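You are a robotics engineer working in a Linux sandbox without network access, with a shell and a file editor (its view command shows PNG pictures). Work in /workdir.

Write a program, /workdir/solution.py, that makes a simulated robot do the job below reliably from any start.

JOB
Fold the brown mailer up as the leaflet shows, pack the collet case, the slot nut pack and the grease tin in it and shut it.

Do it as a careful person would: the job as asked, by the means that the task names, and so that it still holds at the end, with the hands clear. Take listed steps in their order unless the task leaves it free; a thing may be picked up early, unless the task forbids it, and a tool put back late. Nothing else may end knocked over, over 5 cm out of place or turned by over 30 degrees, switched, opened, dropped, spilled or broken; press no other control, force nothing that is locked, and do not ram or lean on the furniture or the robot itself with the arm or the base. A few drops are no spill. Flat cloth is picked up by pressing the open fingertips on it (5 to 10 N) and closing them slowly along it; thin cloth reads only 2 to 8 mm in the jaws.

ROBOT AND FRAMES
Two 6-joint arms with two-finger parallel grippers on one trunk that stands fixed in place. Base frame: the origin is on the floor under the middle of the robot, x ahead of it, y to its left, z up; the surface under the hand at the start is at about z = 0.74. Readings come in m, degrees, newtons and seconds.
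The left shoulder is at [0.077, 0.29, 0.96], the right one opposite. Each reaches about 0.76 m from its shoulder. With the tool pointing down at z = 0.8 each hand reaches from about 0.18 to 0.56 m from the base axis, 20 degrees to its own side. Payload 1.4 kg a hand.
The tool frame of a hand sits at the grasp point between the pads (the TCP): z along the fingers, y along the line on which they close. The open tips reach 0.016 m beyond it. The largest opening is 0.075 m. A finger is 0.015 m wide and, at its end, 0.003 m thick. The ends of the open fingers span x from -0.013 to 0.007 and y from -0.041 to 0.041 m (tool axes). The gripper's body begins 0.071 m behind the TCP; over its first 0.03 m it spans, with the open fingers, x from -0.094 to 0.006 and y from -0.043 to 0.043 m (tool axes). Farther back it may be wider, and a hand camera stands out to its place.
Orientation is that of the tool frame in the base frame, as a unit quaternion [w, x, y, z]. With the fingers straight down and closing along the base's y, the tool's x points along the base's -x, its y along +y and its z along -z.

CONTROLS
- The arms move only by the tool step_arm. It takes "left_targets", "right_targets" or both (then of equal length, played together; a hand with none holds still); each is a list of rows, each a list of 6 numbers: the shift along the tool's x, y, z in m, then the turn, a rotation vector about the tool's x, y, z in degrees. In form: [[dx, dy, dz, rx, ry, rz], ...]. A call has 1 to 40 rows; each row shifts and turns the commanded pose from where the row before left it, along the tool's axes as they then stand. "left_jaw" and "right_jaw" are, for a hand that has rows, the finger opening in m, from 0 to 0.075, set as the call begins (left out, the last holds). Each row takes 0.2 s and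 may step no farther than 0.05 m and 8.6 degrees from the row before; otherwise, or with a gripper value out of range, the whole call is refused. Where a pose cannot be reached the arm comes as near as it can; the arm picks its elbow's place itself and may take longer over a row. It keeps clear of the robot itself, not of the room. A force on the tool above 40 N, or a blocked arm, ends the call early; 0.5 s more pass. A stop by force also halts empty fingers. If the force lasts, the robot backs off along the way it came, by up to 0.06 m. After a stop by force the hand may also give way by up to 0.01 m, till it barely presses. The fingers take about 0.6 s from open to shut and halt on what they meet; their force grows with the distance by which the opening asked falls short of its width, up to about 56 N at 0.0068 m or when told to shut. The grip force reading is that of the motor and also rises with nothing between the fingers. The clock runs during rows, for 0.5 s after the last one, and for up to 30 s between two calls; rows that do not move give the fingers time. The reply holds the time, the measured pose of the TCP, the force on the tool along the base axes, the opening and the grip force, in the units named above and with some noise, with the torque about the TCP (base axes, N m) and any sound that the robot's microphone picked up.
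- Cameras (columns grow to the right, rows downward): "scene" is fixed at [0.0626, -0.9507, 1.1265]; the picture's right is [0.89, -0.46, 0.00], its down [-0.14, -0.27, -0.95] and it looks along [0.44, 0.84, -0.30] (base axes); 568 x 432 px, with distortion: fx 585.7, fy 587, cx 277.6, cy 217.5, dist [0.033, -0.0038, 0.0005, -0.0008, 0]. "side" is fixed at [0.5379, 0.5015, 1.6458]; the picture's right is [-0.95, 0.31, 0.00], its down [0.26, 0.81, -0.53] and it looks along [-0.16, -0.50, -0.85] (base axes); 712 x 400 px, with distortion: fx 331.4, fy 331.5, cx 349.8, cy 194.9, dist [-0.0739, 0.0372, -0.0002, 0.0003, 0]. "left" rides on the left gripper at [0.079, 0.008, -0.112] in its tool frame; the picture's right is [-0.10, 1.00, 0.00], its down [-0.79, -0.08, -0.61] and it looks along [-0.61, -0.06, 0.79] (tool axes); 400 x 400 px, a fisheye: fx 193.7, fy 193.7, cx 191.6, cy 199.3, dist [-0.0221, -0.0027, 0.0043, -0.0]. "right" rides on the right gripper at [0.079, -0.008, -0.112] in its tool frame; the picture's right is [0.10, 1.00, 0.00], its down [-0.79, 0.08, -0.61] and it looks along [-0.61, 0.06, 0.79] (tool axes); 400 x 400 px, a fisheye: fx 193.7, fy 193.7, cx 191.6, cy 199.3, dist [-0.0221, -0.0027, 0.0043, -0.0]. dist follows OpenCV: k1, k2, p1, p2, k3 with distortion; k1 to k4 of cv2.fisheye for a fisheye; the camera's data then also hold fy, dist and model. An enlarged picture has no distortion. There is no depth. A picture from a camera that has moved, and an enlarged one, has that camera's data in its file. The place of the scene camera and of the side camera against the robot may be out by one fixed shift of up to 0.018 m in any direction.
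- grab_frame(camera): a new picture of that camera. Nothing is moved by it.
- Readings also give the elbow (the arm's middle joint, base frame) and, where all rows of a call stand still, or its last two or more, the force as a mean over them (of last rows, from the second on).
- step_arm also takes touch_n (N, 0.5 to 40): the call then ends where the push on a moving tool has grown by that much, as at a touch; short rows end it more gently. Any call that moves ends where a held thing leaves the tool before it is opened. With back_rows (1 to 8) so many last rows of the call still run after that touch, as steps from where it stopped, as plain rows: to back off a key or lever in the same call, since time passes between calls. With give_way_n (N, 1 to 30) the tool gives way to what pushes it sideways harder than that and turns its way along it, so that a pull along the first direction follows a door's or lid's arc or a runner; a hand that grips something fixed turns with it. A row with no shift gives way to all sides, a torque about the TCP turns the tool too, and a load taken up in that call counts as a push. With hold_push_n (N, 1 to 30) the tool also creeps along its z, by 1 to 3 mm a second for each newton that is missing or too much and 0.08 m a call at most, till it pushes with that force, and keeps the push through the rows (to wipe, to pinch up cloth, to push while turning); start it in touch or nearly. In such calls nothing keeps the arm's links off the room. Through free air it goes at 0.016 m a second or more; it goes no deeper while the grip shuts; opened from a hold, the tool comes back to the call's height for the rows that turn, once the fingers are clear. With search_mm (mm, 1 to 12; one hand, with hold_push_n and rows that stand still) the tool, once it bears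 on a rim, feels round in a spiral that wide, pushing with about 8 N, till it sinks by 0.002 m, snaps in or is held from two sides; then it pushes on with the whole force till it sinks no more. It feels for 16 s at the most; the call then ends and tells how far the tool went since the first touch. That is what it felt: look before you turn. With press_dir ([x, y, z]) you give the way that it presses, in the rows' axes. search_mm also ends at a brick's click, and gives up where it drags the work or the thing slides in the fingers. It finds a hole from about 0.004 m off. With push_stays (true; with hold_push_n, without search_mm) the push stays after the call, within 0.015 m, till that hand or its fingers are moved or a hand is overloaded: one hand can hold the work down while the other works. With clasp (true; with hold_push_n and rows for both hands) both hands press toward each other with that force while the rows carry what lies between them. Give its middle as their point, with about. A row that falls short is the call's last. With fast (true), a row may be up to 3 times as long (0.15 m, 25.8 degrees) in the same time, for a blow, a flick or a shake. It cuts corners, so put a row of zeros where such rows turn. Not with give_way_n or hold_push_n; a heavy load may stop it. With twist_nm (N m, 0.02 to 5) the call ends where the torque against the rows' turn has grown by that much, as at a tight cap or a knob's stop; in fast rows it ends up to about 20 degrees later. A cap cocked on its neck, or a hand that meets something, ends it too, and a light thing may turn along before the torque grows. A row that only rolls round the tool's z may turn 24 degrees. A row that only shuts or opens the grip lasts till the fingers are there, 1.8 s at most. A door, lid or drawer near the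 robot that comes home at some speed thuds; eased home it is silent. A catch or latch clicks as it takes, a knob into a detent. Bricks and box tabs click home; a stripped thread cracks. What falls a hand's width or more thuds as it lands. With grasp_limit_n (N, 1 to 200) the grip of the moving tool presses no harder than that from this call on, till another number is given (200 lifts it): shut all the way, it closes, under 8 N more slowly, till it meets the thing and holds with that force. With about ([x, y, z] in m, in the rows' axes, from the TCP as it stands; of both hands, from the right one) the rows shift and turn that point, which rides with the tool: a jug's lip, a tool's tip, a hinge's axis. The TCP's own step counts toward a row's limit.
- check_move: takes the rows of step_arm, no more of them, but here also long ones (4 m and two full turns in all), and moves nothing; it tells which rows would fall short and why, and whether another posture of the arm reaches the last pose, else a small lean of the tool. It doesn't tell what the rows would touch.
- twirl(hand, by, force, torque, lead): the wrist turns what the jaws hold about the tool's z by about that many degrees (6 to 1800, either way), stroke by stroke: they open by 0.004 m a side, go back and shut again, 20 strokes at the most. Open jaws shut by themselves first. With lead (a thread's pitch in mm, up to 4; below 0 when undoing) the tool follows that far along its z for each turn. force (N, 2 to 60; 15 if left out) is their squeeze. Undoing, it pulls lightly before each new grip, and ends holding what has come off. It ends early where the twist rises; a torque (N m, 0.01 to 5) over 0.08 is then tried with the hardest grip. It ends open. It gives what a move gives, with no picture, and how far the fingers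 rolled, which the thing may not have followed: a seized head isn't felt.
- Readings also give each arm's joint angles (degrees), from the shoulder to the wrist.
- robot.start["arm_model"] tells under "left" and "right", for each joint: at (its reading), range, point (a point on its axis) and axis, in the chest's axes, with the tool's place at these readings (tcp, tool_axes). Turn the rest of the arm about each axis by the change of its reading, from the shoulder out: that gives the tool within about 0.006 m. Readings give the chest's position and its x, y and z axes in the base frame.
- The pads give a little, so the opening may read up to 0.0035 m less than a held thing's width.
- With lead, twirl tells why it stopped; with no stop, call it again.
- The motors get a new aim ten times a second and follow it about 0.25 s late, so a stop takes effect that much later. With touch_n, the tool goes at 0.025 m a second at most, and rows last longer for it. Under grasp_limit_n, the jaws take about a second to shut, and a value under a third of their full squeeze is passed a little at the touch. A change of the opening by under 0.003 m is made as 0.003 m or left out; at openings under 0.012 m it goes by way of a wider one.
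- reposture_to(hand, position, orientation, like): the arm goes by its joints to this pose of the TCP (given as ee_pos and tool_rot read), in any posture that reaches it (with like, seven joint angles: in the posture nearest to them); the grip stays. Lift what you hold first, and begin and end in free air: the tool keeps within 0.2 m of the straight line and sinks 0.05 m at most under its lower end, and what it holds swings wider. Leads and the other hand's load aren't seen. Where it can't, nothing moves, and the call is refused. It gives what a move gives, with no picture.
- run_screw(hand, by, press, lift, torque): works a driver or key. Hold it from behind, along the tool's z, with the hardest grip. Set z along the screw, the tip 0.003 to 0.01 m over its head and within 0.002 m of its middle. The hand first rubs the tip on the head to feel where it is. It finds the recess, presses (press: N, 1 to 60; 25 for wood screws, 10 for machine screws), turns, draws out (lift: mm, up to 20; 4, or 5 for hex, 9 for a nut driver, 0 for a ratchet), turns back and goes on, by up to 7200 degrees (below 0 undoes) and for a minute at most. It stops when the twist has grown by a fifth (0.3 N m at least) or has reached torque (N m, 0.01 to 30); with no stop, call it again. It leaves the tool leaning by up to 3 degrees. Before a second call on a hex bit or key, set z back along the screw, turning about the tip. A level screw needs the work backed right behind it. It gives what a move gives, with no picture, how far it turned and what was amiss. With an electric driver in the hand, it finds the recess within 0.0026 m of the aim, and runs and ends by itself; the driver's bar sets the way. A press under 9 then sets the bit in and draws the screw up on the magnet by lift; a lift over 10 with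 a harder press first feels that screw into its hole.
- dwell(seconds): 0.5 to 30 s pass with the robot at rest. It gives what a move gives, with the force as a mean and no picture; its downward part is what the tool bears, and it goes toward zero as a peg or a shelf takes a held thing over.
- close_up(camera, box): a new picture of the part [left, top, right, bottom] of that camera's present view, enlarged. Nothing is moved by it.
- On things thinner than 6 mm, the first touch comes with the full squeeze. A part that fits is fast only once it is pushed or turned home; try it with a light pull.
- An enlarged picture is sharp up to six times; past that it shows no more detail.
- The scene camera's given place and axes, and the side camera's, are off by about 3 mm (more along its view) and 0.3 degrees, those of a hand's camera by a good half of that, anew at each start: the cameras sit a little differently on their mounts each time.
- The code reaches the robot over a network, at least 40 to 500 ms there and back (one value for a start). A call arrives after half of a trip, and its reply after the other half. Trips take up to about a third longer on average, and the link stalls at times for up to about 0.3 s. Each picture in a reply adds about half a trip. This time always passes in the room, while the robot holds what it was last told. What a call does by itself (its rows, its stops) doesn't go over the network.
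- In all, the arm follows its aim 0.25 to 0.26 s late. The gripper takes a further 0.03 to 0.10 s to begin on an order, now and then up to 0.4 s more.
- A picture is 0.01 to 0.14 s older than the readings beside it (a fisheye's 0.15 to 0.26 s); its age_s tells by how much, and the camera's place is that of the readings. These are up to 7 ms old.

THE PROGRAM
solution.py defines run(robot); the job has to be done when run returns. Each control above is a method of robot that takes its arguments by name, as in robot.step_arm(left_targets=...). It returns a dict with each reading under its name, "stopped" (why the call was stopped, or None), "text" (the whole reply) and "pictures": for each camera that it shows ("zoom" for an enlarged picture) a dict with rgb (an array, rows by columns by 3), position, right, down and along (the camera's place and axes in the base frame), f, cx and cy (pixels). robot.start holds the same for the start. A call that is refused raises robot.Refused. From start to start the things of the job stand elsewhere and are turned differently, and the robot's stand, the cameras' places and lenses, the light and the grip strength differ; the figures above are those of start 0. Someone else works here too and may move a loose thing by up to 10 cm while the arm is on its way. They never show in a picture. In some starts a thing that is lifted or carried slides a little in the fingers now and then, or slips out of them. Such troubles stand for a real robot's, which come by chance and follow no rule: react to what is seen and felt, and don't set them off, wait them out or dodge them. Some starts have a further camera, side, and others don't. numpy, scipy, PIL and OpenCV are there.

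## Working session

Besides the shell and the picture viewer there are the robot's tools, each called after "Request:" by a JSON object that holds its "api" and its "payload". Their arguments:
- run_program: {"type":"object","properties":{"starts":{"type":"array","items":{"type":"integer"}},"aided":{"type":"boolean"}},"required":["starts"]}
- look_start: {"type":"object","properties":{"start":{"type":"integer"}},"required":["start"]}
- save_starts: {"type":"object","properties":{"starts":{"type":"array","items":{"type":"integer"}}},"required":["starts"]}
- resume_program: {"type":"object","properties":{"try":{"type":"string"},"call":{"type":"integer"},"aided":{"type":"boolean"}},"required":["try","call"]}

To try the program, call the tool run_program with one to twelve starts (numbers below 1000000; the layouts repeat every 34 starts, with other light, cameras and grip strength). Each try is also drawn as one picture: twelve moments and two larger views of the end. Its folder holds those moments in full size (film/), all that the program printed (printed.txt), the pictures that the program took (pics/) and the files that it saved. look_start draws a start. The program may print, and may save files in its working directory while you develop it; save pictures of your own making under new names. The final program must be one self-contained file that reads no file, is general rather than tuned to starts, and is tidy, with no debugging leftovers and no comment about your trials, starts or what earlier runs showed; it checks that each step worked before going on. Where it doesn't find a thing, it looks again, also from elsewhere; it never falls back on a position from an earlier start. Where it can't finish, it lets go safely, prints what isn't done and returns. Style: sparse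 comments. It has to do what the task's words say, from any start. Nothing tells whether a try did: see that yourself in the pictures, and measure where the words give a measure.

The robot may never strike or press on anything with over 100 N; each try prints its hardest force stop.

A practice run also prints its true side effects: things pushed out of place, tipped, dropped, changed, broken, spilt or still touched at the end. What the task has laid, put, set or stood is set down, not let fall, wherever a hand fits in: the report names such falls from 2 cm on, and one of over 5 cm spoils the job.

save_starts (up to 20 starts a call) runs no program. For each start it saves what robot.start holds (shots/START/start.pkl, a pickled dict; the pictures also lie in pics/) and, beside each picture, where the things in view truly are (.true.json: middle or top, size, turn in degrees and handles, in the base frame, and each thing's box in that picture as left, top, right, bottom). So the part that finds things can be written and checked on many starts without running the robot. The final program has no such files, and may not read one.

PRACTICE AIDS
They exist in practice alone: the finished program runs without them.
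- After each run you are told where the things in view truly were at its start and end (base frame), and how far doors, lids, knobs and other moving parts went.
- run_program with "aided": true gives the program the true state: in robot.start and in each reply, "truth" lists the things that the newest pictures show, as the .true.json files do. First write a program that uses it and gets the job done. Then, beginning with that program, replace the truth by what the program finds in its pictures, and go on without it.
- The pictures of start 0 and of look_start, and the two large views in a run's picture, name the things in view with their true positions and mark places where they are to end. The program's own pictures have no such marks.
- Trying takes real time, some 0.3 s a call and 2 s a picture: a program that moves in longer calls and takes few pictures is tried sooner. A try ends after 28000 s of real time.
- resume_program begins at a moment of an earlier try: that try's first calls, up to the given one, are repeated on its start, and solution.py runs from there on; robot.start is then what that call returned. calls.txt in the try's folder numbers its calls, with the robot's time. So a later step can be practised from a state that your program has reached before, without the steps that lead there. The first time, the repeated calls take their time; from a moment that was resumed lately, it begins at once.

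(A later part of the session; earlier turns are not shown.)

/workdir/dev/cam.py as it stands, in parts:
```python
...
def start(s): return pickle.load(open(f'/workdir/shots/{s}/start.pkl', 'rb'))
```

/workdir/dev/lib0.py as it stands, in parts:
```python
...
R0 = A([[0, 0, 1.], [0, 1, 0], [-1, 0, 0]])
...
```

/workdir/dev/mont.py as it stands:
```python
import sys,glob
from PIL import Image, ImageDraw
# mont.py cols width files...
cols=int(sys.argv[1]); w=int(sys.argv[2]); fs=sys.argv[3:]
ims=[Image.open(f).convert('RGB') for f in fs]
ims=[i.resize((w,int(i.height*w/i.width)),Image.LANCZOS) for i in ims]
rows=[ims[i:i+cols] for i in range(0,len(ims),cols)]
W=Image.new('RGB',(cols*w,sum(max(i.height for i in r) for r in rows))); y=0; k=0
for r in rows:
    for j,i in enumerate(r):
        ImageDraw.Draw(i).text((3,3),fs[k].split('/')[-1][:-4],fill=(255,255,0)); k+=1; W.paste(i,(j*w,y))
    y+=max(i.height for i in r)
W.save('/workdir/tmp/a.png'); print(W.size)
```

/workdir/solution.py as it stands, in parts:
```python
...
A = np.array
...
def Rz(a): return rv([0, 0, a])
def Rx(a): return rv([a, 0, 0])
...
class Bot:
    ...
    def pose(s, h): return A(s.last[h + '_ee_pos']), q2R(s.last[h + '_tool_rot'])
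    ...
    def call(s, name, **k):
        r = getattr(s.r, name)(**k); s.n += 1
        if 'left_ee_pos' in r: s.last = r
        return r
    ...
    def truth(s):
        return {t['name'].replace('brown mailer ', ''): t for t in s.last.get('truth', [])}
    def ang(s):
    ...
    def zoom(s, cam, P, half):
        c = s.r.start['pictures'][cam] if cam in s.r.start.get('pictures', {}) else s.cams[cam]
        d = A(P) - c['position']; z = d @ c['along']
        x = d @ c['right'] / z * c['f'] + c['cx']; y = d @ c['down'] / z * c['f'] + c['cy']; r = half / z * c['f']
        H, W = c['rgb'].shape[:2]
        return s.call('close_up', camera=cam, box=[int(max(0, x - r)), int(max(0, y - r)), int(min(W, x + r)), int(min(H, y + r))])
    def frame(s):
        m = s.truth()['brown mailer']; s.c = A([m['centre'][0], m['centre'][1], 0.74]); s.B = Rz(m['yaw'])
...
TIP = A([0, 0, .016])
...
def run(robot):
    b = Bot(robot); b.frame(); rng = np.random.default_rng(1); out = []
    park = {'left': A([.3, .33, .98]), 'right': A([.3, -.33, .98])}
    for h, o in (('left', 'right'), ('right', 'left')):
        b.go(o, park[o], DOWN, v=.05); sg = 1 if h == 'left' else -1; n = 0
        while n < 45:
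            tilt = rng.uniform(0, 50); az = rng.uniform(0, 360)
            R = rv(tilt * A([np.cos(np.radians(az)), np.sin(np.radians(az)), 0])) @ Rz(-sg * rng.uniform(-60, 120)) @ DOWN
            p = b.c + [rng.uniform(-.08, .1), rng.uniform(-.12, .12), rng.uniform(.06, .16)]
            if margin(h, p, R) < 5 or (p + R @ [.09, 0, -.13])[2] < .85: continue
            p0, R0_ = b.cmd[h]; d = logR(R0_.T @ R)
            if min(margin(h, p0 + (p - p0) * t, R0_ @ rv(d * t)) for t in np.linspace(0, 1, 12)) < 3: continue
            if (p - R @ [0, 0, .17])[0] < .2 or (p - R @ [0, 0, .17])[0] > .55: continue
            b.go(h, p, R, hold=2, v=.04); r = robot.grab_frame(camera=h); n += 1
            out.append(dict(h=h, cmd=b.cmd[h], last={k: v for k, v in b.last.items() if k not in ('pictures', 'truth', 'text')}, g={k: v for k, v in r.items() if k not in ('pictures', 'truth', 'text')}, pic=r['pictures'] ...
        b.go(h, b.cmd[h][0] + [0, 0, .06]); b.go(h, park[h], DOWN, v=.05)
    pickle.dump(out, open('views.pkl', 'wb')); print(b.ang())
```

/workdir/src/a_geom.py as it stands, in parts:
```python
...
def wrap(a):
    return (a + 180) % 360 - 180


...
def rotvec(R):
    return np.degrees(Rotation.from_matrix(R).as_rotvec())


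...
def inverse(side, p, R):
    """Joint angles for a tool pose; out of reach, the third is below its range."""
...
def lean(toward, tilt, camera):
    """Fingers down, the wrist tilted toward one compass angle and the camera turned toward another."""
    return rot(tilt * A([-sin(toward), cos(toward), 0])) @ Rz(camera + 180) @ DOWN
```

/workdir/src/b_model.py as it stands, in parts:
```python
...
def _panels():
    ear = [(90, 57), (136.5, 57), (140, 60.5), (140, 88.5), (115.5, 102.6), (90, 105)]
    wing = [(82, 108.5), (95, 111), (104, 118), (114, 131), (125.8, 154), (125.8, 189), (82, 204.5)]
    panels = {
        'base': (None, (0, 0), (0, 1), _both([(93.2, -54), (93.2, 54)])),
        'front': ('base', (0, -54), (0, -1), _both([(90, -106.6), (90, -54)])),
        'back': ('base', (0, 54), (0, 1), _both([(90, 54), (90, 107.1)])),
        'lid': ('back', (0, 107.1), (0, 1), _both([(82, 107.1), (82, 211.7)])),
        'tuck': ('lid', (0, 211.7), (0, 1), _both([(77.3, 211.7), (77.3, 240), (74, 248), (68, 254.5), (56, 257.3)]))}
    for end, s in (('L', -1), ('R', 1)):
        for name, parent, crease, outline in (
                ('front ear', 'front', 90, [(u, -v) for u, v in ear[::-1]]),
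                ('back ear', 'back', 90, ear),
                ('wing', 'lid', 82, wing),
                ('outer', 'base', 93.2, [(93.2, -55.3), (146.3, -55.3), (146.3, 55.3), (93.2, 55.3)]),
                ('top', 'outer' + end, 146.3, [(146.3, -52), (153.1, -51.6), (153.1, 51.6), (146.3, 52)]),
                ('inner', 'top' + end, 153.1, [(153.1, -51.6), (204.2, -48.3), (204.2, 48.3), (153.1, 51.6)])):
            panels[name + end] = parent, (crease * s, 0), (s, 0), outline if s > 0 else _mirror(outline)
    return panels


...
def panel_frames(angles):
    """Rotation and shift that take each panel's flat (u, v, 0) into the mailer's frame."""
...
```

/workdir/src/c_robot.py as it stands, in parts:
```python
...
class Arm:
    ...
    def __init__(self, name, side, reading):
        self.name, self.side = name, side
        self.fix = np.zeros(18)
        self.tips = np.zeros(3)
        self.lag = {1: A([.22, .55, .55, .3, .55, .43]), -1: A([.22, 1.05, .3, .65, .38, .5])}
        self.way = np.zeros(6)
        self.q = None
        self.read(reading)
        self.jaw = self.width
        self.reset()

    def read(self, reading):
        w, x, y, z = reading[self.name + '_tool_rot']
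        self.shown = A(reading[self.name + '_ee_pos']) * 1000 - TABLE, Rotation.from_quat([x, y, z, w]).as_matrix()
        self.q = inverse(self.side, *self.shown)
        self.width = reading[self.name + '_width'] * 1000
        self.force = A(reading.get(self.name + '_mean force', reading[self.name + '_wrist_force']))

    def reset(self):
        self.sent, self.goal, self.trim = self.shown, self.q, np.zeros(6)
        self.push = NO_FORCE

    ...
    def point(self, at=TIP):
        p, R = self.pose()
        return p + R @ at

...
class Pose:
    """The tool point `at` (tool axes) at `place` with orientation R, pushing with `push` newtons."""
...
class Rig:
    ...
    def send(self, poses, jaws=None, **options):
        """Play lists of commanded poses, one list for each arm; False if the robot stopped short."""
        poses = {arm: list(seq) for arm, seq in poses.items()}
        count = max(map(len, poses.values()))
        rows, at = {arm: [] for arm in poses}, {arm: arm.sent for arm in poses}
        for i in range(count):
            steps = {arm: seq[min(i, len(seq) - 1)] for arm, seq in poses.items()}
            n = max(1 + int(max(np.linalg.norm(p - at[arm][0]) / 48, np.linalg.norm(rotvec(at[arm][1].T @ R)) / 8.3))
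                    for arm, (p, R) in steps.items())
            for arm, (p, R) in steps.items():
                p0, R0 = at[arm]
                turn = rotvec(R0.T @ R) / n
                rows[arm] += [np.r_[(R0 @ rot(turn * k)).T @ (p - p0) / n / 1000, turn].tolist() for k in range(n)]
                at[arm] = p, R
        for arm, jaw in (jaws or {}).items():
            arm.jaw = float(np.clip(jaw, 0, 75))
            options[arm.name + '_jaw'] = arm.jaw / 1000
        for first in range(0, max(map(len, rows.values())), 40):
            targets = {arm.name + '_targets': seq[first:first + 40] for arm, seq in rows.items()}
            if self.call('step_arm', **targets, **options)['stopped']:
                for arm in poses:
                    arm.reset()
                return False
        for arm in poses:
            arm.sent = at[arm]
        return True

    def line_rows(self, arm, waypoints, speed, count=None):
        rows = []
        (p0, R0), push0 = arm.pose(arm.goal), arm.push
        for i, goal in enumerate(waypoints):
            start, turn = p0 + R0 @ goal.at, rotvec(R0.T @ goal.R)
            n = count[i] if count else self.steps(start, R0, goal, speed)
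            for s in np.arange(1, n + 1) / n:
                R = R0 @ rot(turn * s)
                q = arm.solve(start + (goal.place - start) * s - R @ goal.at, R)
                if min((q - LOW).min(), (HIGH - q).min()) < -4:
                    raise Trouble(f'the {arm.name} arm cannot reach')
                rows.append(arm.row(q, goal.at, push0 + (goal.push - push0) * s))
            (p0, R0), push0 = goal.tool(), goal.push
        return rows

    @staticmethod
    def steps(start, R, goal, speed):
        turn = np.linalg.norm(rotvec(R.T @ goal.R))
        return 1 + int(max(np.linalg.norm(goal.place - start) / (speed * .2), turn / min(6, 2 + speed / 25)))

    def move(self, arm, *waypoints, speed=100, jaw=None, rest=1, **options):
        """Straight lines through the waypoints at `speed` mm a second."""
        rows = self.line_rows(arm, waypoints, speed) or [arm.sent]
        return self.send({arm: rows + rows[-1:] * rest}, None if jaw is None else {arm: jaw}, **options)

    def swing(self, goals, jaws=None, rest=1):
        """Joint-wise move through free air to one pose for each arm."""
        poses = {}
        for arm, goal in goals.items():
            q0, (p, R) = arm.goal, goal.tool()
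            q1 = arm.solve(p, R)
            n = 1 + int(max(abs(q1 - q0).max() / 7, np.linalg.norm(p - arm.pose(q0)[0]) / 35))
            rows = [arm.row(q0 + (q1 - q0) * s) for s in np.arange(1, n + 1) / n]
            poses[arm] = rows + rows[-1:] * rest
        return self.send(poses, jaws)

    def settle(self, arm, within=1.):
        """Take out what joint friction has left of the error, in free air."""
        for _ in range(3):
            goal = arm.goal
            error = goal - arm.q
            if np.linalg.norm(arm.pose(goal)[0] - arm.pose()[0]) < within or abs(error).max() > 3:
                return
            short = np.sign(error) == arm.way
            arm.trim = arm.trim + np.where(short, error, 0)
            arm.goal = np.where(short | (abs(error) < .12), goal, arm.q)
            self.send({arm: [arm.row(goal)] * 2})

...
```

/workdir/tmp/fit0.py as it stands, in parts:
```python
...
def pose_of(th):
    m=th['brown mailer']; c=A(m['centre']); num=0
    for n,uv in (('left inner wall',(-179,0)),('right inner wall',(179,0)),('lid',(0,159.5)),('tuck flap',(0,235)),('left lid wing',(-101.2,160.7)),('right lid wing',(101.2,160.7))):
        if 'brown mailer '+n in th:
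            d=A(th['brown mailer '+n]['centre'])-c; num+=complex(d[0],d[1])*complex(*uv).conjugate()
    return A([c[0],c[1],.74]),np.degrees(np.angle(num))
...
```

```bash
cd /workdir; cat > dev/aid.py <<'EOF'


# ---------------------------------------------------------------- practice aids
import pickle, json, time
np.set_printoptions(precision=1, suppress=True, linewidth=200)
SHORT = {'front wall': 'front', 'back wall': 'back', 'lid': 'lid', 'tuck flap': 'tuck'}
for _w, _e in (('left', 'L'), ('right', 'R')):
    SHORT.update({f'{_w} front ear': 'front ear' + _e, f'{_w} back ear': 'back ear' + _e, f'{_w} lid wing': 'wing' + _e,
                  f'{_w} outer wall': 'outer' + _e, f'{_w} wall top': 'top' + _e, f'{_w} inner wall': 'inner' + _e})
def true_state(reading):
    th = {t['name']: t for t in reading.get('truth', [])}; m = th.get('brown mailer')
    ang = {SHORT[n[13:]]: t['now'] for n, t in th.items() if 'now' in t and n[13:] in SHORT}
    if m is None: return None, None, ang, th
    c = A(m['centre']) * 1000 - TABLE; yaw = m['yaw']; fr = panel_frames(ang); num = 0
    for n, t in th.items():
        k = SHORT.get(n[13:])
        if k and 'pivot' in t and k[:3] in ('out', 'top') and (k[0] == 'o' or 'outer' + k[-1] in ang):
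            R, s = fr[k]; l = R @ [*PANELS[k][1], 0] + s; d = A(t['pivot']) * 1000 - TABLE - c
            num += complex(d[0], d[1]) * complex(l[0], l[1]).conjugate()
    if abs(num) > 1e4: yaw = yaw + np.clip(wrap(np.degrees(np.angle(num)) - yaw), -.5, .5)
    return c, yaw, ang, th
def tell(job, tag='', arm=None, at=TIP):
    c, yaw, ang, th = true_state(job.rig.reading); s = ''
    if arm is not None: s = f' at {(arm.point(at) - job.centre) @ job.axes} F {-arm.force @ job.axes} w{arm.width:.1f}'
    print(f'[{job.rig.n}] {tag}{s} |', '' if c is None else f'{c[0]:.0f},{c[1]:.0f} y{yaw:.1f} t{th["brown mailer"]["tilt"]}',
          ' '.join(f"{k.replace('front ear', 'fe').replace('back ear', 'be')}={v:.0f}" for k, v in ang.items() if abs(v) > 1.5))
def see(job):
    c, yaw, ang, th = true_state(job.rig.reading)
    if c is not None: job.centre, job.axes = A([c[0], c[1], 0]), Rz(yaw)
    job.angles.update(ang)
_call = Rig.call
def _counted(self, control, **k):
    r = _call(self, control, **k); self.n += 1
    if r.get('stopped'): print(f'  [{self.n}] stopped:', r['stopped'][:110])
    return r
Rig.call = _counted; Rig.n = 0
def snap(job, cam='scene', P=(0, 30, 50), half=170, name=None):
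    c = job.cams.get(cam) or job.rig.call('grab_frame', camera=cam)['pictures'][cam]; job.cams[cam] = c
    d = (job.centre + job.axes @ A(P, float) + TABLE) / 1000 - c['position']; z = d @ c['along']
    x = d @ c['right'] / z * c['f'] + c['cx']; y = d @ c['down'] / z * c['f'] + c['cy']; r = half / 1000 / z * c['f']; H, W = c['rgb'].shape[:2]
    im = job.rig.call('close_up', camera=cam, box=[int(max(0, x - r)), int(max(0, y - r * .75)), int(min(W, x + r)), int(min(H, y + r * .75))])['pictures']['zoom']['rgb']
    job.snaps.append(cv2.putText(cv2.resize(im, (480, 360), interpolation=cv2.INTER_AREA), f'{job.rig.n} {name or ""}', (4, 16), 0, .55, (255, 255, 0), 1))
    S = job.snaps + [job.snaps[0] * 0] * (-len(job.snaps) % 3)
    cv2.imwrite('snaps.png', np.vstack([np.hstack(S[i:i + 3]) for i in range(0, len(S), 3)])[..., ::-1])
def save(job, tag):
    d = dict(job.__dict__); rig = d.pop('rig'); d.pop('snaps'); d['arms'] = [a.__dict__ for a in rig.arms]; d['n'] = rig.n
    pickle.dump(d, open(f'state_{tag}.pkl', 'wb')); print(f'saved {tag} at call {rig.n}')
def load(job, run, tag):
    d = pickle.load(open(f'/workdir/runs/{run}/state_{tag}.pkl', 'rb'))
    for a, s in zip(job.rig.arms, d.pop('arms')): a.__dict__.update(s)
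    job.rig.n = d.pop('n'); job.__dict__.update(d)
def begin(robot, run=None, tag=None):
    job = Job(robot); job.snaps = []; job.cams = {k: v for k, v in robot.start.get('pictures', {}).items() if k in ('scene', 'side')}
    if run: load(job, run, tag)
    return job
EOF
cat > src/e_steps.py <<'EOF'


# ---------------------------------------------------------------- folding
CORNER = A([6, 0, 16.])


class Job:
    def __init__(self, robot):
        self.rig = Rig(robot)
        self.left, self.right = self.rig.arms
        self.centre, self.axes, self.angles = np.zeros(3), np.eye(3), {}

    def at(self, place, R, at=TIP, push=NO_FORCE):
        """A pose given in the mailer's frame."""
        return Pose(self.centre + self.axes @ A(place, float), self.axes @ R, at, self.axes @ A(push, float))

    def rise(self, arm, by=(0, 0, 60), **options):
        p, R = arm.pose(arm.goal)
        self.rig.move(arm, Pose(p + R @ TIP + self.axes @ A(by, float), R), **options)

    def hold(self, arm, u, v, R, force=18, at=CORNER):
        """Press the card to the table with shut fingertips."""
        self.rig.swing({arm: self.at((u, v, 45), R, at)}, {arm: 0})
        self.rig.move(arm, self.at((u, v, 5), R, at), self.at((u, v, 4), R, at, (0, 0, -force * .4)),
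                      self.at((u, v, 4), R, at, (0, 0, -force)), speed=70)

    def unhold(self, arm):
        p, R = arm.pose(arm.goal)
        self.rig.move(arm, Pose(p, R, (0, 0, 0)), Pose(p + UP * 45, R, (0, 0, 0)), rest=0)

    def prise(self, arm, edge, inward, length, R, at, angle):
        """Lift a flat flap by friction, a fingertip pushing on its free edge."""
        edge, inward = A([*edge, 0.]), A([*inward, 0.])
        crease = edge + inward * length
        self.rig.swing({arm: self.at(edge - inward * 12 + UP * 35, R, at)}, {arm: 75})
        self.rig.move(arm, self.at(edge - inward * 12 + UP * 3, R, at), self.at(edge - inward * 11, R, at, -4 * UP))
        self.rig.move(arm, self.at(edge, R, at, inward - 3.5 * UP), self.at(edge, R, at, 6 * inward - 3 * UP), speed=30)
        tell(self, 'in', arm, at)
        arc = [(UP * sin(a) - inward * cos(a)) for a in np.linspace(0, angle, 7)]
        self.rig.move(arm, *[self.at(crease + d * length, R, at, -5.5 * d + UP) for d in arc], speed=30, rest=5)
        tell(self, 'up', arm, at)
        self.rig.move(arm, self.at(crease + arc[-1] * length, R, at), self.at(crease + arc[-3] * (length + 1), R, at),
                      self.at(crease + arc[-3] * (length + 14), R, at), speed=30)
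        tell(self, 'off', arm, at)
EOF
cat > dev/x1.py <<'EOF'
def run(robot):
    job = begin(robot); rig = job.rig; L, R = rig.arms; see(job)
    for a in rig.arms: a.fix = pickle.load(open('/workdir/tmp/fix9.pkl', 'rb'))[a.name]
    rig.swing({L: job.at((-170, 100, 150), lean(-90, 20, -90)), R: job.at((100, 100, 150), lean(-45, 40, -90))})
    job.hold(R, 10, 168, lean(-45, 40, -90)); tell(job, 'hold', R, CORNER)
    at = A([6, 37.5, 16])
    job.prise(L, (-125.8, 168), (1, 0), 44, Rx(20) @ lean(180, 15, -90), at, 30)
    snap(job, 'side', (-100, 150, 20), 120); save(job, 'a')
EOF
cat > dev/b.sh <<'EOF'
#!/bin/bash
cd /workdir; cat src/*.py dev/aid.py "$@" > solution.py; python3 -m py_compile solution.py && echo ok
EOF
chmod +x dev/b.sh; dev/b.sh dev/x1.py
```

```text
ok
```

Request:
{"api": "run_program", "payload": {"starts": [9], "aided": true}}

```text
start 9: the program crashed; ended at 19 s after 9 calls; force stops 1, the hardest at 40 N; side effects: none; picture: runs/017_start9/film.png
truly, at the start (base frame, m): brown mailer middle [0.358, 0.008, 0.741], turned -91.0 degrees; collet case middle [0.331, -0.247, 0.75], turned 106.0 degrees; brown mailer inside top [0.362, 0.008, 0.743], turned -91.0 degrees; slot nut pack middle [0.457, -0.354, 0.751], turned -76.0 degrees; grease tin middle [0.347, 0.286, 0.749], turned -118.0 degrees; brown mailer right inner wall middle [0.354, -0.171, 0.741], turned to 0.0 degrees (shut 90.0, open 0.0); brown mailer right wall top middle [0.354, -0.142, 0.741], turned to 0.0 degrees (shut 90.0, open 0.0); brown mailer left front ear middle [0.281, 0.123, 0.741], turned to -0.0 degrees (shut 90.0, open 0.0); brown mailer left outer wall middle [0.361, 0.128, 0.741], turned to -0.0 degrees (shut 90.0, open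 0.0); brown mailer left wall top middle [0.361, 0.158, 0.741], turned to 0.0 degrees (shut 90.0, open 0.0); brown mailer right outer wall middle [0.355, -0.112, 0.741], turned to -0.0 degrees (shut 90.0, open 0.0); brown mailer left inner wall middle [0.362, 0.187, 0.741], turned to 0.0 degrees (shut 90.0, open 0.0); brown mailer front wall middle [0.278, 0.01, 0.741], turned to 0.0 degrees (shut 90.0, open 0.0); brown mailer right front ear middle [0.276, -0.104, 0.741], turned to -0.0 degrees (shut 90.0, open 0.0); brown mailer right back ear middle [0.434, -0.107, 0.741], turned to 0.0 degrees (shut 90.0, open 0.0); brown mailer left back ear middle [0.44, 0.12, 0.741], turned to 0.0 degrees (shut 90.0, open 0.0)
truly, at the end (base frame, m): brown mailer middle [0.355, -0.002, 0.741], turned -94.0 degrees; collet case middle [0.331, -0.247, 0.75], turned 106.0 degrees; brown mailer inside top [0.359, -0.002, 0.743], turned -94.0 degrees; slot nut pack middle [0.457, -0.354, 0.751], turned -76.0 degrees; grease tin middle [0.347, 0.286, 0.749], turned -118.0 degrees; brown mailer lid middle [0.514, -0.014, 0.742], turned to -0.0 degrees (shut 90.0, open 0.0); brown mailer left lid wing middle [0.522, 0.087, 0.742], turned to -0.0 degrees (shut 90.0, open 0.0); brown mailer tuck flap middle [0.589, -0.019, 0.742], turned to 0.1 degrees (shut 90.0, open 0.0); brown mailer back wall middle [0.435, -0.008, 0.742], turned to 0.0 degrees (shut 90.0, open 0.0); brown mailer left back ear middle [0.442, 0.105, 0.742], turned to 0.0 degrees (shut 90.0, open 0.0); brown mailer right lid wing middle [0.508, -0.115, 0.742], turned to 0.1 degrees (shut 90.0, open 0.0); brown mailer right back ear middle [0.426, -0.121, 0.742], turned to 0.1 degrees (shut 90.0, open 0.0); brown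 mailer left outer wall middle [0.364, 0.118, 0.742], turned to 0.0 degrees (shut 90.0, open 0.0); brown mailer left wall top middle [0.366, 0.147, 0.742], turned to 0.0 degrees (shut 90.0, open 0.0); brown mailer left inner wall middle [0.368, 0.177, 0.742], turned to 0.0 degrees (shut 90.0, open 0.0); brown mailer right outer wall middle [0.346, -0.122, 0.741], turned to 0.0 degrees (shut 90.0, open 0.0)
truly, parts that move: brown mailer right inner wall turns from 90 (shut) to 0 (open) degrees: 0 at the start, 0 to 0 on the way, 0 at the end; brown mailer right wall top turns from 90 (shut) to 0 (open) degrees: 0 at the start, 0 to 0 on the way, 0 at the end; brown mailer left front ear turns from 90 (shut) to 0 (open) degrees: -0 at the start, -0 to -0 on the way, -0 at the end; brown mailer left outer wall turns from 90 (shut) to 0 (open) degrees: -0 at the start, -0 to -0 on the way, 0 at the end; brown mailer left wall top turns from 90 (shut) to 0 (open) degrees: 0 at the start, 0 to 0 on the way, 0 at the end; brown mailer right outer wall turns from 90 (shut) to 0 (open) degrees: -0 at the start, -0 to -0 on the way, 0 at the end; brown mailer left inner wall turns from 90 (shut) to 0 (open) degrees: 0 at the start, 0 to 0 on the way, 0 at the end; brown mailer front wall turns from 90 (shut) to 0 (open) degrees: 0 at the start, 0 to 0 on the way, 0 at the end
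  [3] stopped: stopped in row 8 (right hand): the arm was blocked (hand on something outside); the commanded pose is now the 
[3] hold at [ 11.8 167.2   4.9] F [-0.4  0.5  0.4] w0.0 | 358,8 y-91.2 t0 
  [5] stopped: stopped in row 4 (left hand): the force on the tool passed its limit at 40 N (the readings are from after the 
[6] in at [-94.6 161.4   2.2] F [ 3.1  2.7 -2.2] w75.0 | 355,-2 y-94.3 t0 
[7] up at [-90.8 162.2  16.7] F [-0.2 -1.   0.8] w75.0 | 355,-2 y-94.3 t0 
[8] off at [-135.8  166.5   17.1] F [-0.6 -1.9  0.9] w75.0 | 355,-2 y-94.3 t0 
Traceback (most recent call last):
  File "solution.py", line 466, in run
    snap(job, 'side', (-100, 150, 20), 120); save(job, 'a')
                                             ~~~~^^^^^^^^^^
  File "solution.py", line 450, in save
    pickle.dump(d, open(f'state_{tag}.pkl', 'wb')); print(f'saved {tag} at call {rig.n}')
    ~~~~~~~~~~~^^^^^^^^^^^^^^^^^^^^^^^^^^^^^^^^^^^
_pickle.PicklingError: Can't pickle <class '<run_path>.Arm'>: import of module '<run_path>' failed
```

```bash
cd /workdir; cat runs/017_start9/calls.txt | cut -c1-200; ls runs/017_start9/film; python3 dev/mont.py 3 500 runs/017_start9/film/0[3-8]*.png
```

```text
1 2.7 s step_arm
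2 4.6 s step_arm
3 7.5 s step_arm
4 9.4 s step_arm
5 11.0 s step_arm
6 12.8 s step_arm
7 15.9 s step_arm
8 18.1 s step_arm
9 18.3 s close_up
00_0s.png
01_0s.png
02_8s.png
03_8s.png
04_8s.png
05_13s.png
06_13s.png
07_18s.png
08_18s.png
09_18s.png
10_19s.png
11_19s.png
(1500, 624)
```

View /workdir/tmp/a.png

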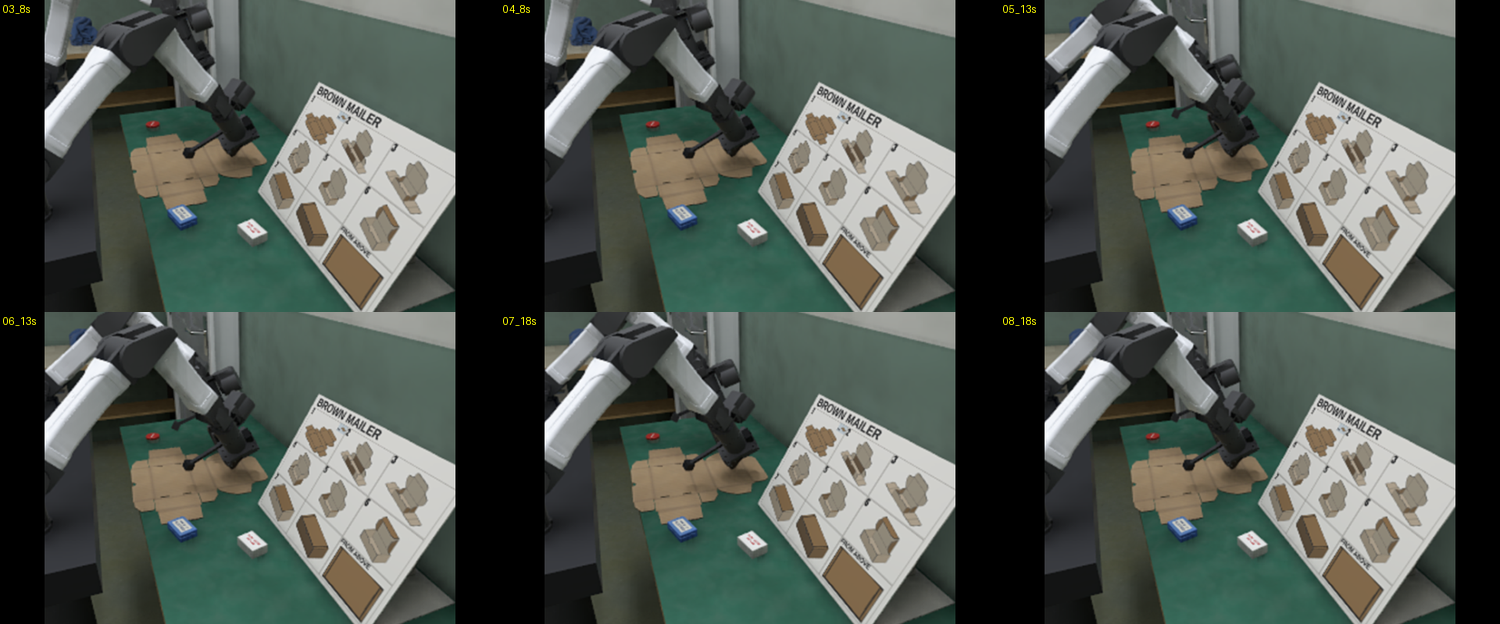

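```bash
cd /workdir; python3 - <<'EOF'
import re
s=open('src/c_robot.py').read()
s=s.replace("""            n = count[i] if count else self.steps(start, R0, goal, speed)
""","""            n = 1 + int(max(np.linalg.norm(goal.place - start) / (speed * .2), np.linalg.norm(turn) / min(6, 2 + speed / 25),
                            np.linalg.norm(goal.push - push0) / (.8 + .25 * np.linalg.norm(push0))))
""").replace("def line_rows(self, arm, waypoints, speed, count=None):","def line_rows(self, arm, waypoints, speed):").replace("for i, goal in enumerate(waypoints):","for goal in waypoints:")
s=re.sub(r"    @staticmethod\n    def steps.*?\n\n","",s,flags=re.S)
open('src/c_robot.py','w').write(s)
s=open('dev/aid.py').read()
s=s.replace("d.pop('snaps');","d.pop('snaps'); d.pop('left'); d.pop('right');")
open('dev/aid.py','w').write(s)
EOF
cat > dev/x1.py <<'EOF'
def run(robot):
    job = begin(robot); rig = job.rig; L, R = rig.arms; see(job)
    for a in rig.arms: a.fix = pickle.load(open('/workdir/tmp/fix9.pkl', 'rb'))[a.name]
    rig.swing({L: job.at((-200, 0, 150), lean(-90, 20, -90))})
    for (u, v), O in (((10, 168), lean(-45, 40, -90)), ((10, 168), lean(-60, 25, -90)), ((10, -42), lean(-75, 38, -8)), ((0, 0), lean(0, 0, -90))):
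        rig.swing({R: job.at((u, v, 45), O, CORNER)}, {R: 0}); rig.move(R, job.at((u, v, 10), O, CORNER)); tell(job, 'above', R, CORNER); rig.settle(R); tell(job, 'settled', R, CORNER)
        for f in (0, 2, 6, 10, 14, 18, 22, 26):
            ok = rig.move(R, job.at((u, v, 3), O, CORNER, (0, 0, -f)), speed=30, rest=2)
            tell(job, f'f{f} dev {np.linalg.norm(R.sent[0] - R.shown[0]):.0f}mm {np.linalg.norm(rotvec(R.sent[1].T @ R.shown[1])):.0f}deg {inverse(R.side, *R.sent) - R.q}', R, CORNER)
            if not ok: break
        job.unhold(R)
EOF
dev/b.sh dev/x1.py
```

```text
ok
```

Request:
{"api": "run_program", "payload": {"starts": [9], "aided": true}}

```text
start 9: the program ran to its end; ended at 88 s after 53 calls; force stops 0; side effects: none; picture: runs/018_start9/film.png
truly, at the start (base frame, m): brown mailer middle [0.358, 0.008, 0.741], turned -91.0 degrees; collet case middle [0.331, -0.247, 0.75], turned 106.0 degrees; brown mailer inside top [0.362, 0.008, 0.743], turned -91.0 degrees; slot nut pack middle [0.457, -0.354, 0.751], turned -76.0 degrees; grease tin middle [0.347, 0.286, 0.749], turned -118.0 degrees; brown mailer right inner wall middle [0.354, -0.171, 0.741], turned to 0.0 degrees (shut 90.0, open 0.0); brown mailer right wall top middle [0.354, -0.142, 0.741], turned to 0.0 degrees (shut 90.0, open 0.0); brown mailer left front ear middle [0.281, 0.123, 0.741], turned to -0.0 degrees (shut 90.0, open 0.0); brown mailer left outer wall middle [0.361, 0.128, 0.741], turned to -0.0 degrees (shut 90.0, open 0.0); brown mailer left wall top middle [0.361, 0.158, 0.741], turned to 0.0 degrees (shut 90.0, open 0.0); brown mailer right outer wall middle [0.355, -0.112, 0.741], turned to -0.0 degrees (shut 90.0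, open 0.0); brown mailer left inner wall middle [0.362, 0.187, 0.741], turned to 0.0 degrees (shut 90.0, open 0.0); brown mailer front wall middle [0.278, 0.01, 0.741], turned to 0.0 degrees (shut 90.0, open 0.0); brown mailer right front ear middle [0.276, -0.104, 0.741], turned to -0.0 degrees (shut 90.0, open 0.0); brown mailer right back ear middle [0.434, -0.107, 0.741], turned to 0.0 degrees (shut 90.0, open 0.0); brown mailer left back ear middle [0.44, 0.12, 0.741], turned to 0.0 degrees (shut 90.0, open 0.0)
truly, at the end (base frame, m): brown mailer middle [0.358, 0.008, 0.742], turned -91.0 degrees; collet case middle [0.331, -0.247, 0.75], turned 106.0 degrees; brown mailer inside top [0.362, 0.008, 0.743], turned -91.0 degrees; slot nut pack middle [0.457, -0.354, 0.751], turned -76.0 degrees; grease tin middle [0.347, 0.286, 0.749], turned -118.0 degrees; brown mailer back wall middle [0.439, 0.006, 0.741], turned to 0.0 degrees (shut 90.0, open 0.0); brown mailer front wall middle [0.278, 0.01, 0.742], turned to 0.0 degrees (shut 90.0, open 0.0); brown mailer right outer wall middle [0.355, -0.112, 0.742], turned to 0.0 degrees (shut 90.0, open 0.0); brown mailer left outer wall middle [0.361, 0.128, 0.742], turned to 0.0 degrees (shut 90.0, open 0.0); brown mailer right back ear middle [0.435, -0.107, 0.742], turned to 0.1 degrees (shut 90.0, open 0.0); brown mailer right front ear middle [0.276, -0.104, 0.742], turned to 0.0 degrees (shut 90.0, open 0.0); brown mailer left back ear middle [0.44, 0.12, 0.742], turned to 0.0 degrees (shut 90.0, open 0.0); brown mailer left front ear middle [0.281, 0.123, 0.742], turned to 0.0 degrees (shut 90.0, open 0.0); brown mailer right wall top middle [0.355, -0.142, 0.742], turned to -0.0 degrees (shut 90.0, open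 0.0); brown mailer left wall top middle [0.361, 0.158, 0.742], turned to -0.0 degrees (shut 90.0, open 0.0); brown mailer left inner wall middle [0.362, 0.187, 0.742], turned to -0.0 degrees (shut 90.0, open 0.0)
truly, parts that move: brown mailer right inner wall turns from 90 (shut) to 0 (open) degrees: 0 at the start, 0 to 0 on the way, -0 at the end; brown mailer right wall top turns from 90 (shut) to 0 (open) degrees: 0 at the start, 0 to 0 on the way, -0 at the end; brown mailer left front ear turns from 90 (shut) to 0 (open) degrees: -0 at the start, -0 to -0 on the way, 0 at the end; brown mailer left outer wall turns from 90 (shut) to 0 (open) degrees: -0 at the start, -0 to -0 on the way, 0 at the end; brown mailer left wall top turns from 90 (shut) to 0 (open) degrees: 0 at the start, 0 to 0 on the way, -0 at the end; brown mailer right outer wall turns from 90 (shut) to 0 (open) degrees: -0 at the start, -0 to -0 on the way, 0 at the end; brown mailer left inner wall turns from 90 (shut) to 0 (open) degrees: 0 at the start, 0 to 0 on the way, -0 at the end; brown mailer front wall turns from 90 (shut) to 0 (open) degrees: 0 at the start, 0 to 0 on the way, 0 at the end
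y-91.2 t0 
  [24] stopped: stopped in row 3 (right hand): the arm was blocked (hand on something outside); the commanded pose is now the 
[24] f22 dev 0mm 0deg [0. 0. 0. 0. 0. 0.] at [  4.5 171.6   2.5] F [  1.3   0.1 -21.6] w0.0 | 358,8 y-91.2 t0 
[27] above at [ 15.5 -48.4   8.1] F [-0.2 -1.4  0. ] w0.0 | 358,8 y-91.2 t0 
[30] settled at [ 18.  -48.9   5.5] F [-0.   0.2 -0.4] w0.0 | 358,8 y-91.2 t0 
[31] f0 dev 8mm 2deg [-0.6  1.   0.5 -3.5  0.6 -1. ] at [ 19.  -48.2   1.1] F [-0.2  0.9 -2.1] w0.0 | 358,8 y-91.2 t0 
[32] f2 dev 10mm 0deg [-0.6  1.6  0.6 -2.6 -0.4 -0.7] at [ 19.2 -48.4   0.9] F [-0.4  1.9 -5.3] w0.0 | 358,8 y-91.2 t0 
[33] f6 dev 25mm 3deg [-0.6  2.4  1.1 -0.9 -2.1 -0.1] at [ 18.9 -49.1  -0.6] F [-0.1  2.1 -9.3] w0.0 | 358,8 y-91.2 t0 
[34] f10 dev 41mm 7deg [-0.7  3.4  1.7  0.5 -3.9  0.5] at [ 18.9 -49.9  -1.2] F [  0.7   1.2 -11.3] w0.0 | 358,8 y-91.2 t0 
[35] f14 dev 58mm 10deg [-0.8  4.4  2.2  1.9 -5.9  1.1] at [ 19.2 -50.9  -2.1] F [  0.7   0.4 -14.5] w0.0 | 358,8 y-91.2 t0 
[36] f18 dev 75mm 13deg [-0.9  5.3  2.7  3.3 -7.9  1.7] at [ 19.9 -51.5  -2.9] F [  0.8   0.3 -19. ] w0.0 | 358,8 y-91.2 t0 
[37] f22 dev 89mm 16deg [-0.9  6.1  3.3  4.2 -9.8  2.2] at [ 22.4 -52.9  -4.8] F [  1.1   1.4 -23. ] w0.0 | 358,8 y-91.2 t0 
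[38] f26 dev 106mm 20deg [ -0.9   7.1   3.9   5.6 -11.6   3. ] at [ 22.4 -53.3  -5.1] F [  1.3  -0.6 -24.1] w0.0 | 358,8 y-91.2 t0 
[41] above at [ 2.4 -1.7 11.8] F [ 0.2  0.  -1. ] w0.0 | 358,8 y-91.2 t0 
[44] settled at [ 2.1  1.5 10.8] F [-1.   1.2 -0.1] w0.0 | 358,8 y-91.2 t0 
[45] f0 dev 8mm 0deg [-0.1  1.1 -0.1 -1.1 -0.2 -0.5] at [ 3.9 -4.1  2.3] F [-0.5  0.6 -0.4] w0.0 | 358,8 y-91.2 t0 
[46] f2 dev 13mm 0deg [-0.2  1.5  0.3 -1.6  0.1 -0.6] at [ 4.  -4.2  1.4] F [-0.8 -0.1 -3.5] w0.0 | 358,8 y-91.2 t0 
[47] f6 dev 24mm 2deg [-0.1  2.4  1.1 -2.5  1.  -0.5] at [ 4.7 -3.4  0.4] F [ 0.3 -0.4 -8.1] w0.0 | 358,8 y-91.2 t0 
[48] f10 dev 35mm 3deg [-0.1  3.7  1.4 -3.   1.9 -0.6] at [ 4.6 -3.6 -0.1] F [  0.4  -0.5 -12.2] w0.0 | 358,8 y-91.2 t0 
[49] f14 dev 47mm 4deg [-0.1  4.8  2.  -3.8  2.7 -0.5] at [ 5.  -3.8 -0.7] F [  0.2  -0.3 -15.7] w0.0 | 358,8 y-91.2 t0 
[50] f18 dev 58mm 5deg [-0.1  5.9  2.4 -4.4  3.7 -0.6] at [ 5.1 -3.8 -1.4] F [  0.7  -0.8 -19.3] w0.0 | 358,8 y-91.2 t0 
[51] f22 dev 69mm 6deg [-0.2  6.9  3.  -5.3  4.5 -0.6] at [ 5.6 -4.  -2. ] F [  0.6  -0.5 -23.4] w0.0 | 358,8 y-91.2 t0 
[52] f26 dev 79mm 7deg [-0.3  8.1  3.2 -5.9  5.2 -0.7] at [ 6.8 -5.3 -3.5] F [  0.8  -0.1 -26.5] w0.0 | 358,8 y-91.2 t0
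```

```bash
cd /workdir; head -24 runs/018_start9/printed.txt | cut -c1-130
```

```text
[3] above at [  8.9 167.9  12.2] F [-0.   0.3 -0.8] w0.0 | 358,8 y-91.2 t0 
[5] settled at [  9.5 167.6   9.8] F [-0.1  0.9 -0.6] w0.0 | 358,8 y-91.2 t0 
[6] f0 dev 5mm 0deg [ 0.1  0.9 -0.6 -0.2  0.2  0.1] at [  8.1 170.5   4.7] F [-0.1  0.9 -0.9] w0.0 | 358,8 y-91.2 t0 
[7] f2 dev 18mm 3deg [ 0.1  1.5 -0.2  1.3  0.7 -0.2] at [  8.8 170.4   2.6] F [-0.1 -0.1 -1.8] w0.0 | 358,8 y-91.2 t0 
[8] f6 dev 49mm 7deg [ 0.1  2.8  1.1  3.4  1.8 -0.6] at [  9.9 169.8   1.2] F [-0.3  0.5 -6.2] w0.0 | 358,8 y-91.2 t0 
[9] f10 dev 79mm 13deg [ 0.1  4.2  1.9  6.3  2.8 -1.2] at [ 10.5 169.6  -0.5] F [ -0.7   0.3 -10.7] w0.0 | 358,8 y-91.2 t0 
[10] f14 dev 108mm 17deg [ 0.1  5.6  2.9  8.7  3.9 -1.7] at [ 11.9 168.   -2.4] F [ -0.1   0.9 -13.8] w0.0 | 358,8 y-91.2 t0 
  [11] stopped: stopped in row 3 (right hand): the arm was blocked (hand on something outside); the commanded pose is now the 
[11] f18 dev 0mm 0deg [0. 0. 0. 0. 0. 0.] at [  5.9 172.9   5.6] F [  0.1   0.5 -17.9] w0.0 | 358,8 y-91.2 t0 
[14] above at [ 15.2 163.7   4.1] F [ 0.5 -0.7 -0.2] w0.0 | 358,8 y-91.2 t0 
[17] settled at [  8.3 166.4   6.5] F [ 0.4 -1.1 -0.4] w0.0 | 358,8 y-91.2 t0 
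[18] f0 dev 5mm 2deg [-0.4  0.3  0.9 -1.8 -1.6  0.2] at [  6.5 170.3   3. ] F [-0.1 -0.  -0.9] w0.0 | 358,8 y-91.2 t0 
[19] f2 dev 15mm 2deg [-0.3  1.1  0.8 -0.3 -1.  -0. ] at [  6.8 169.8   1.2] F [ 0.6 -0.9 -6.1] w0.0 | 358,8 y-91.2 t0 
[20] f6 dev 40mm 5deg [-0.2  2.4  1.8  1.2 -0.  -0.4] at [  7.7 169.7  -0.3] F [ 0.1 -0.1 -7.9] w0.0 | 358,8 y-91.2 t0 
[21] f10 dev 65mm 9deg [-0.2  4.   2.2  3.2  0.6 -0.6] at [  8.4 168.7  -1.4] F [ -0.3   1.  -11.5] w0.0 | 358,8 y-91.2 t0 
[22] f14 dev 89mm 13deg [-0.1  5.3  3.2  4.5  1.3 -1. ] at [  9.  167.7  -2.9] F [  0.4   0.4 -15. ] w0.0 | 358,8 y-91.2 t0 
[23] f18 dev 114mm 17deg [-0.2  6.7  4.1  6.   1.8 -1.2] at [  9.9 167.   -4.1] F [  0.7   0.3 -18.1] w0.0 | 358,8 y-91.2 t0 
  [24] stopped: stopped in row 3 (right hand): the arm was blocked (hand on something outside); the commanded pose is now the 
[24] f22 dev 0mm 0deg [0. 0. 0. 0. 0. 0.] at [  4.5 171.6   2.5] F [  1.3   0.1 -21.6] w0.0 | 358,8 y-91.2 t0 
[27] above at [ 15.5 -48.4   8.1] F [-0.2 -1.4  0. ] w0.0 | 358,8 y-91.2 t0 
[30] settled at [ 18.  -48.9   5.5] F [-0.   0.2 -0.4] w0.0 | 358,8 y-91.2 t0 
[31] f0 dev 8mm 2deg [-0.6  1.   0.5 -3.5  0.6 -1. ] at [ 19.  -48.2   1.1] F [-0.2  0.9 -2.1] w0.0 | 358,8 y-91.2 t0 
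[32] f2 dev 10mm 0deg [-0.6  1.6  0.6 -2.6 -0.4 -0.7] at [ 19.2 -48.4   0.9] F [-0.4  1.9 -5.3] w0.0 | 358,8 y-91.2 t0 
[33] f6 dev 25mm 3deg [-0.6  2.4  1.1 -0.9 -2.1 -0.1] at [ 18.9 -49.1  -0.6] F [-0.1  2.1 -9.3] w0.0 | 358,8 y-91.2 t0 
```

```bash
cd /workdir; python3 - <<'EOF'
s=open('src/c_robot.py').read()
s=s.replace("""                for arm in poses:
                    arm.reset()
                return False""","""                for arm in poses:
                    arm.reset()
                    arm.adrift = True
                return False""")
s=s.replace("""        self.jaw = self.width
""","""        self.jaw, self.adrift = self.width, False
""")
s=s.replace('''        poses = {}
        for arm, goal in goals.items():
            q0, (p, R)''','''        poses = {}
        for arm, goal in goals.items():
            self.resync(arm)
            q0, (p, R)''')
s=s.replace('''    def settle(self''','''    def resync(self, arm):
        """After a stop the robot's command is only roughly known: set it outright, in free air."""
        if arm.adrift:
            p, R = arm.shown
            x, y, z, w = Rotation.from_matrix(R).as_quat()
            try:
                reply = self.call('reposture_to', hand=arm.name, position=((p + TABLE + UP * 8) / 1000).tolist(),
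                                  orientation=[w, x, y, z], like=np.insert(arm.q, 2, 0).tolist())
            except self.robot.Refused:
                return
            arm.reset()
            if not reply['stopped']:
                arm.sent, arm.adrift = (p + UP * 8, R), False

    def settle(self''')
open('src/c_robot.py','w').write(s)
s=open('src/e_steps.py').read()
s=s.replace("""        self.rig.move(arm, self.at((u, v, 5), R, at), self.at((u, v, 4), R, at, (0, 0, -force * .4)),
                      self.at((u, v, 4), R, at, (0, 0, -force)), speed=70)""","""        self.rig.move(arm, self.at((u, v, 14), R, at), rest=0)
        self.rig.move(arm, self.at((u, v, 3), R, at), self.at((u, v, 3), R, at, -3 * UP), self.at((u, v, 3), R, at, -force * UP), speed=25)""").replace("force=18","force=13")
s=s.replace("""        self.rig.move(arm, self.at(edge - inward * 12 + UP * 3, R, at), self.at(edge - inward * 11, R, at, -4 * UP))
        self.rig.move(arm, self.at(edge, R, at, inward - 3.5 * UP), self.at(edge, R, at, 6 * inward - 3 * UP), speed=30)""",
"""        self.rig.move(arm, self.at(edge - inward * 12 + UP * 10, R, at), rest=0)
        self.rig.move(arm, self.at(edge - inward * 12, R, at), self.at(edge - inward * 11, R, at, -3.5 * UP),
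                      self.at(edge, R, at, 2 * inward - 3.5 * UP), self.at(edge, R, at, 7 * inward - 3 * UP), speed=25)""")
open('src/e_steps.py','w').write(s)
EOF
cat > dev/x1.py <<'EOF'
def run(robot):
    job = begin(robot); rig = job.rig; L, R = rig.arms; see(job)
    for a in rig.arms: a.fix = pickle.load(open('/workdir/tmp/fix9.pkl', 'rb'))[a.name]
    rig.swing({L: job.at((-170, 100, 150), lean(-90, 20, -90)), R: job.at((100, 100, 150), lean(-45, 40, -90))})
    job.hold(R, 10, 160, lean(-45, 28, -90)); tell(job, 'hold', R, CORNER)
    at = A([6, 37.5, 16])
    job.prise(L, (-125.8, 168), (1, 0), 44, Rx(20) @ lean(180, 15, -90), at, 30)
    save(job, 'a'); snap(job, 'side', (-100, 150, 20), 120); 
EOF
dev/b.sh dev/x1.py
```

```text
ok
```

Request:
{"api": "run_program", "payload": {"starts": [9], "aided": true}}

```text
start 9: the program ran to its end; ended at 23 s after 10 calls; force stops 0; side effects: mailer lid is still touched; picture: runs/019_start9/film.png
truly, at the start (base frame, m): brown mailer middle [0.358, 0.008, 0.741], turned -91.0 degrees; collet case middle [0.331, -0.247, 0.75], turned 106.0 degrees; brown mailer inside top [0.362, 0.008, 0.743], turned -91.0 degrees; slot nut pack middle [0.457, -0.354, 0.751], turned -76.0 degrees; grease tin middle [0.347, 0.286, 0.749], turned -118.0 degrees; brown mailer right inner wall middle [0.354, -0.171, 0.741], turned to 0.0 degrees (shut 90.0, open 0.0); brown mailer right wall top middle [0.354, -0.142, 0.741], turned to 0.0 degrees (shut 90.0, open 0.0); brown mailer left front ear middle [0.281, 0.123, 0.741], turned to -0.0 degrees (shut 90.0, open 0.0); brown mailer left outer wall middle [0.361, 0.128, 0.741], turned to -0.0 degrees (shut 90.0, open 0.0); brown mailer left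 wall top middle [0.361, 0.158, 0.741], turned to 0.0 degrees (shut 90.0, open 0.0); brown mailer right outer wall middle [0.355, -0.112, 0.741], turned to -0.0 degrees (shut 90.0, open 0.0); brown mailer left inner wall middle [0.362, 0.187, 0.741], turned to 0.0 degrees (shut 90.0, open 0.0); brown mailer front wall middle [0.278, 0.01, 0.741], turned to 0.0 degrees (shut 90.0, open 0.0); brown mailer right front ear middle [0.276, -0.104, 0.741], turned to -0.0 degrees (shut 90.0, open 0.0); brown mailer right back ear middle [0.434, -0.107, 0.741], turned to 0.0 degrees (shut 90.0, open 0.0); brown mailer left back ear middle [0.44, 0.12, 0.741], turned to 0.0 degrees (shut 90.0, open 0.0)
truly, at the end (base frame, m): brown mailer middle [0.358, 0.008, 0.742], turned -91.0 degrees; collet case middle [0.331, -0.247, 0.75], turned 106.0 degrees; brown mailer inside top [0.362, 0.008, 0.743], turned -91.0 degrees; slot nut pack middle [0.457, -0.354, 0.751], turned -76.0 degrees; grease tin middle [0.347, 0.286, 0.749], turned -118.0 degrees; brown mailer lid middle [0.517, 0.004, 0.741], turned to 0.0 degrees (shut 90.0, open 0.0); brown mailer left lid wing middle [0.521, 0.105, 0.741], turned to 0.0 degrees (shut 90.0, open 0.0); brown mailer tuck flap middle [0.592, 0.003, 0.741], turned to 0.1 degrees (shut 90.0, open 0.0); brown mailer back wall middle [0.438, 0.006, 0.741], turned to -0.0 degrees (shut 90.0, open 0.0); brown mailer right lid wing middle [0.516, -0.097, 0.741], turned to 0.1 degrees (shut 90.0, open 0.0); brown mailer left back ear middle [0.44, 0.12, 0.742], turned to 0.0 degrees (shut 90.0, open 0.0); brown mailer right back ear middle [0.434, -0.107, 0.742], turned to 0.1 degrees (shut 90.0, open 0.0); brown mailer left outer wall middle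 [0.361, 0.128, 0.742], turned to -0.0 degrees (shut 90.0, open 0.0); brown mailer left wall top middle [0.361, 0.158, 0.742], turned to -0.0 degrees (shut 90.0, open 0.0); brown mailer left inner wall middle [0.362, 0.187, 0.742], turned to -0.0 degrees (shut 90.0, open 0.0); brown mailer right outer wall middle [0.355, -0.112, 0.742], turned to 0.0 degrees (shut 90.0, open 0.0)
truly, parts that move: brown mailer right inner wall turns from 90 (shut) to 0 (open) degrees: 0 at the start, 0 to 0 on the way, 0 at the end; brown mailer right wall top turns from 90 (shut) to 0 (open) degrees: 0 at the start, 0 to 0 on the way, 0 at the end; brown mailer left front ear turns from 90 (shut) to 0 (open) degrees: -0 at the start, -0 to -0 on the way, -0 at the end; brown mailer left outer wall turns from 90 (shut) to 0 (open) degrees: -0 at the start, -0 to -0 on the way, -0 at the end; brown mailer left wall top turns from 90 (shut) to 0 (open) degrees: 0 at the start, 0 to 0 on the way, -0 at the end; brown mailer right outer wall turns from 90 (shut) to 0 (open) degrees: -0 at the start, -0 to -0 on the way, 0 at the end; brown mailer left inner wall turns from 90 (shut) to 0 (open) degrees: 0 at the start, 0 to 0 on the way, -0 at the end; brown mailer front wall turns from 90 (shut) to 0 (open) degrees: 0 at the start, 0 to 0 on the way, 0 at the end
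[4] hold at [ 13.4 157.9  -1.7] F [  0.1  -0.2 -13.1] w0.0 | 358,8 y-91.2 t0 
[7] in at [-122.1  164.2   -0.2] F [ 6.6  1.5 -2.5] w75.0 | 358,8 y-91.2 t0 
[8] up at [-121.9  164.6    9.8] F [ 4.6 -0.7  1.9] w75.0 | 358,8 y-91.2 t0 wingL=12
[9] off at [-136.7  166.9   18.6] F [-0.6 -1.5  0.3] w75.0 | 358,8 y-91.2 t0 
saved a at call 9
```

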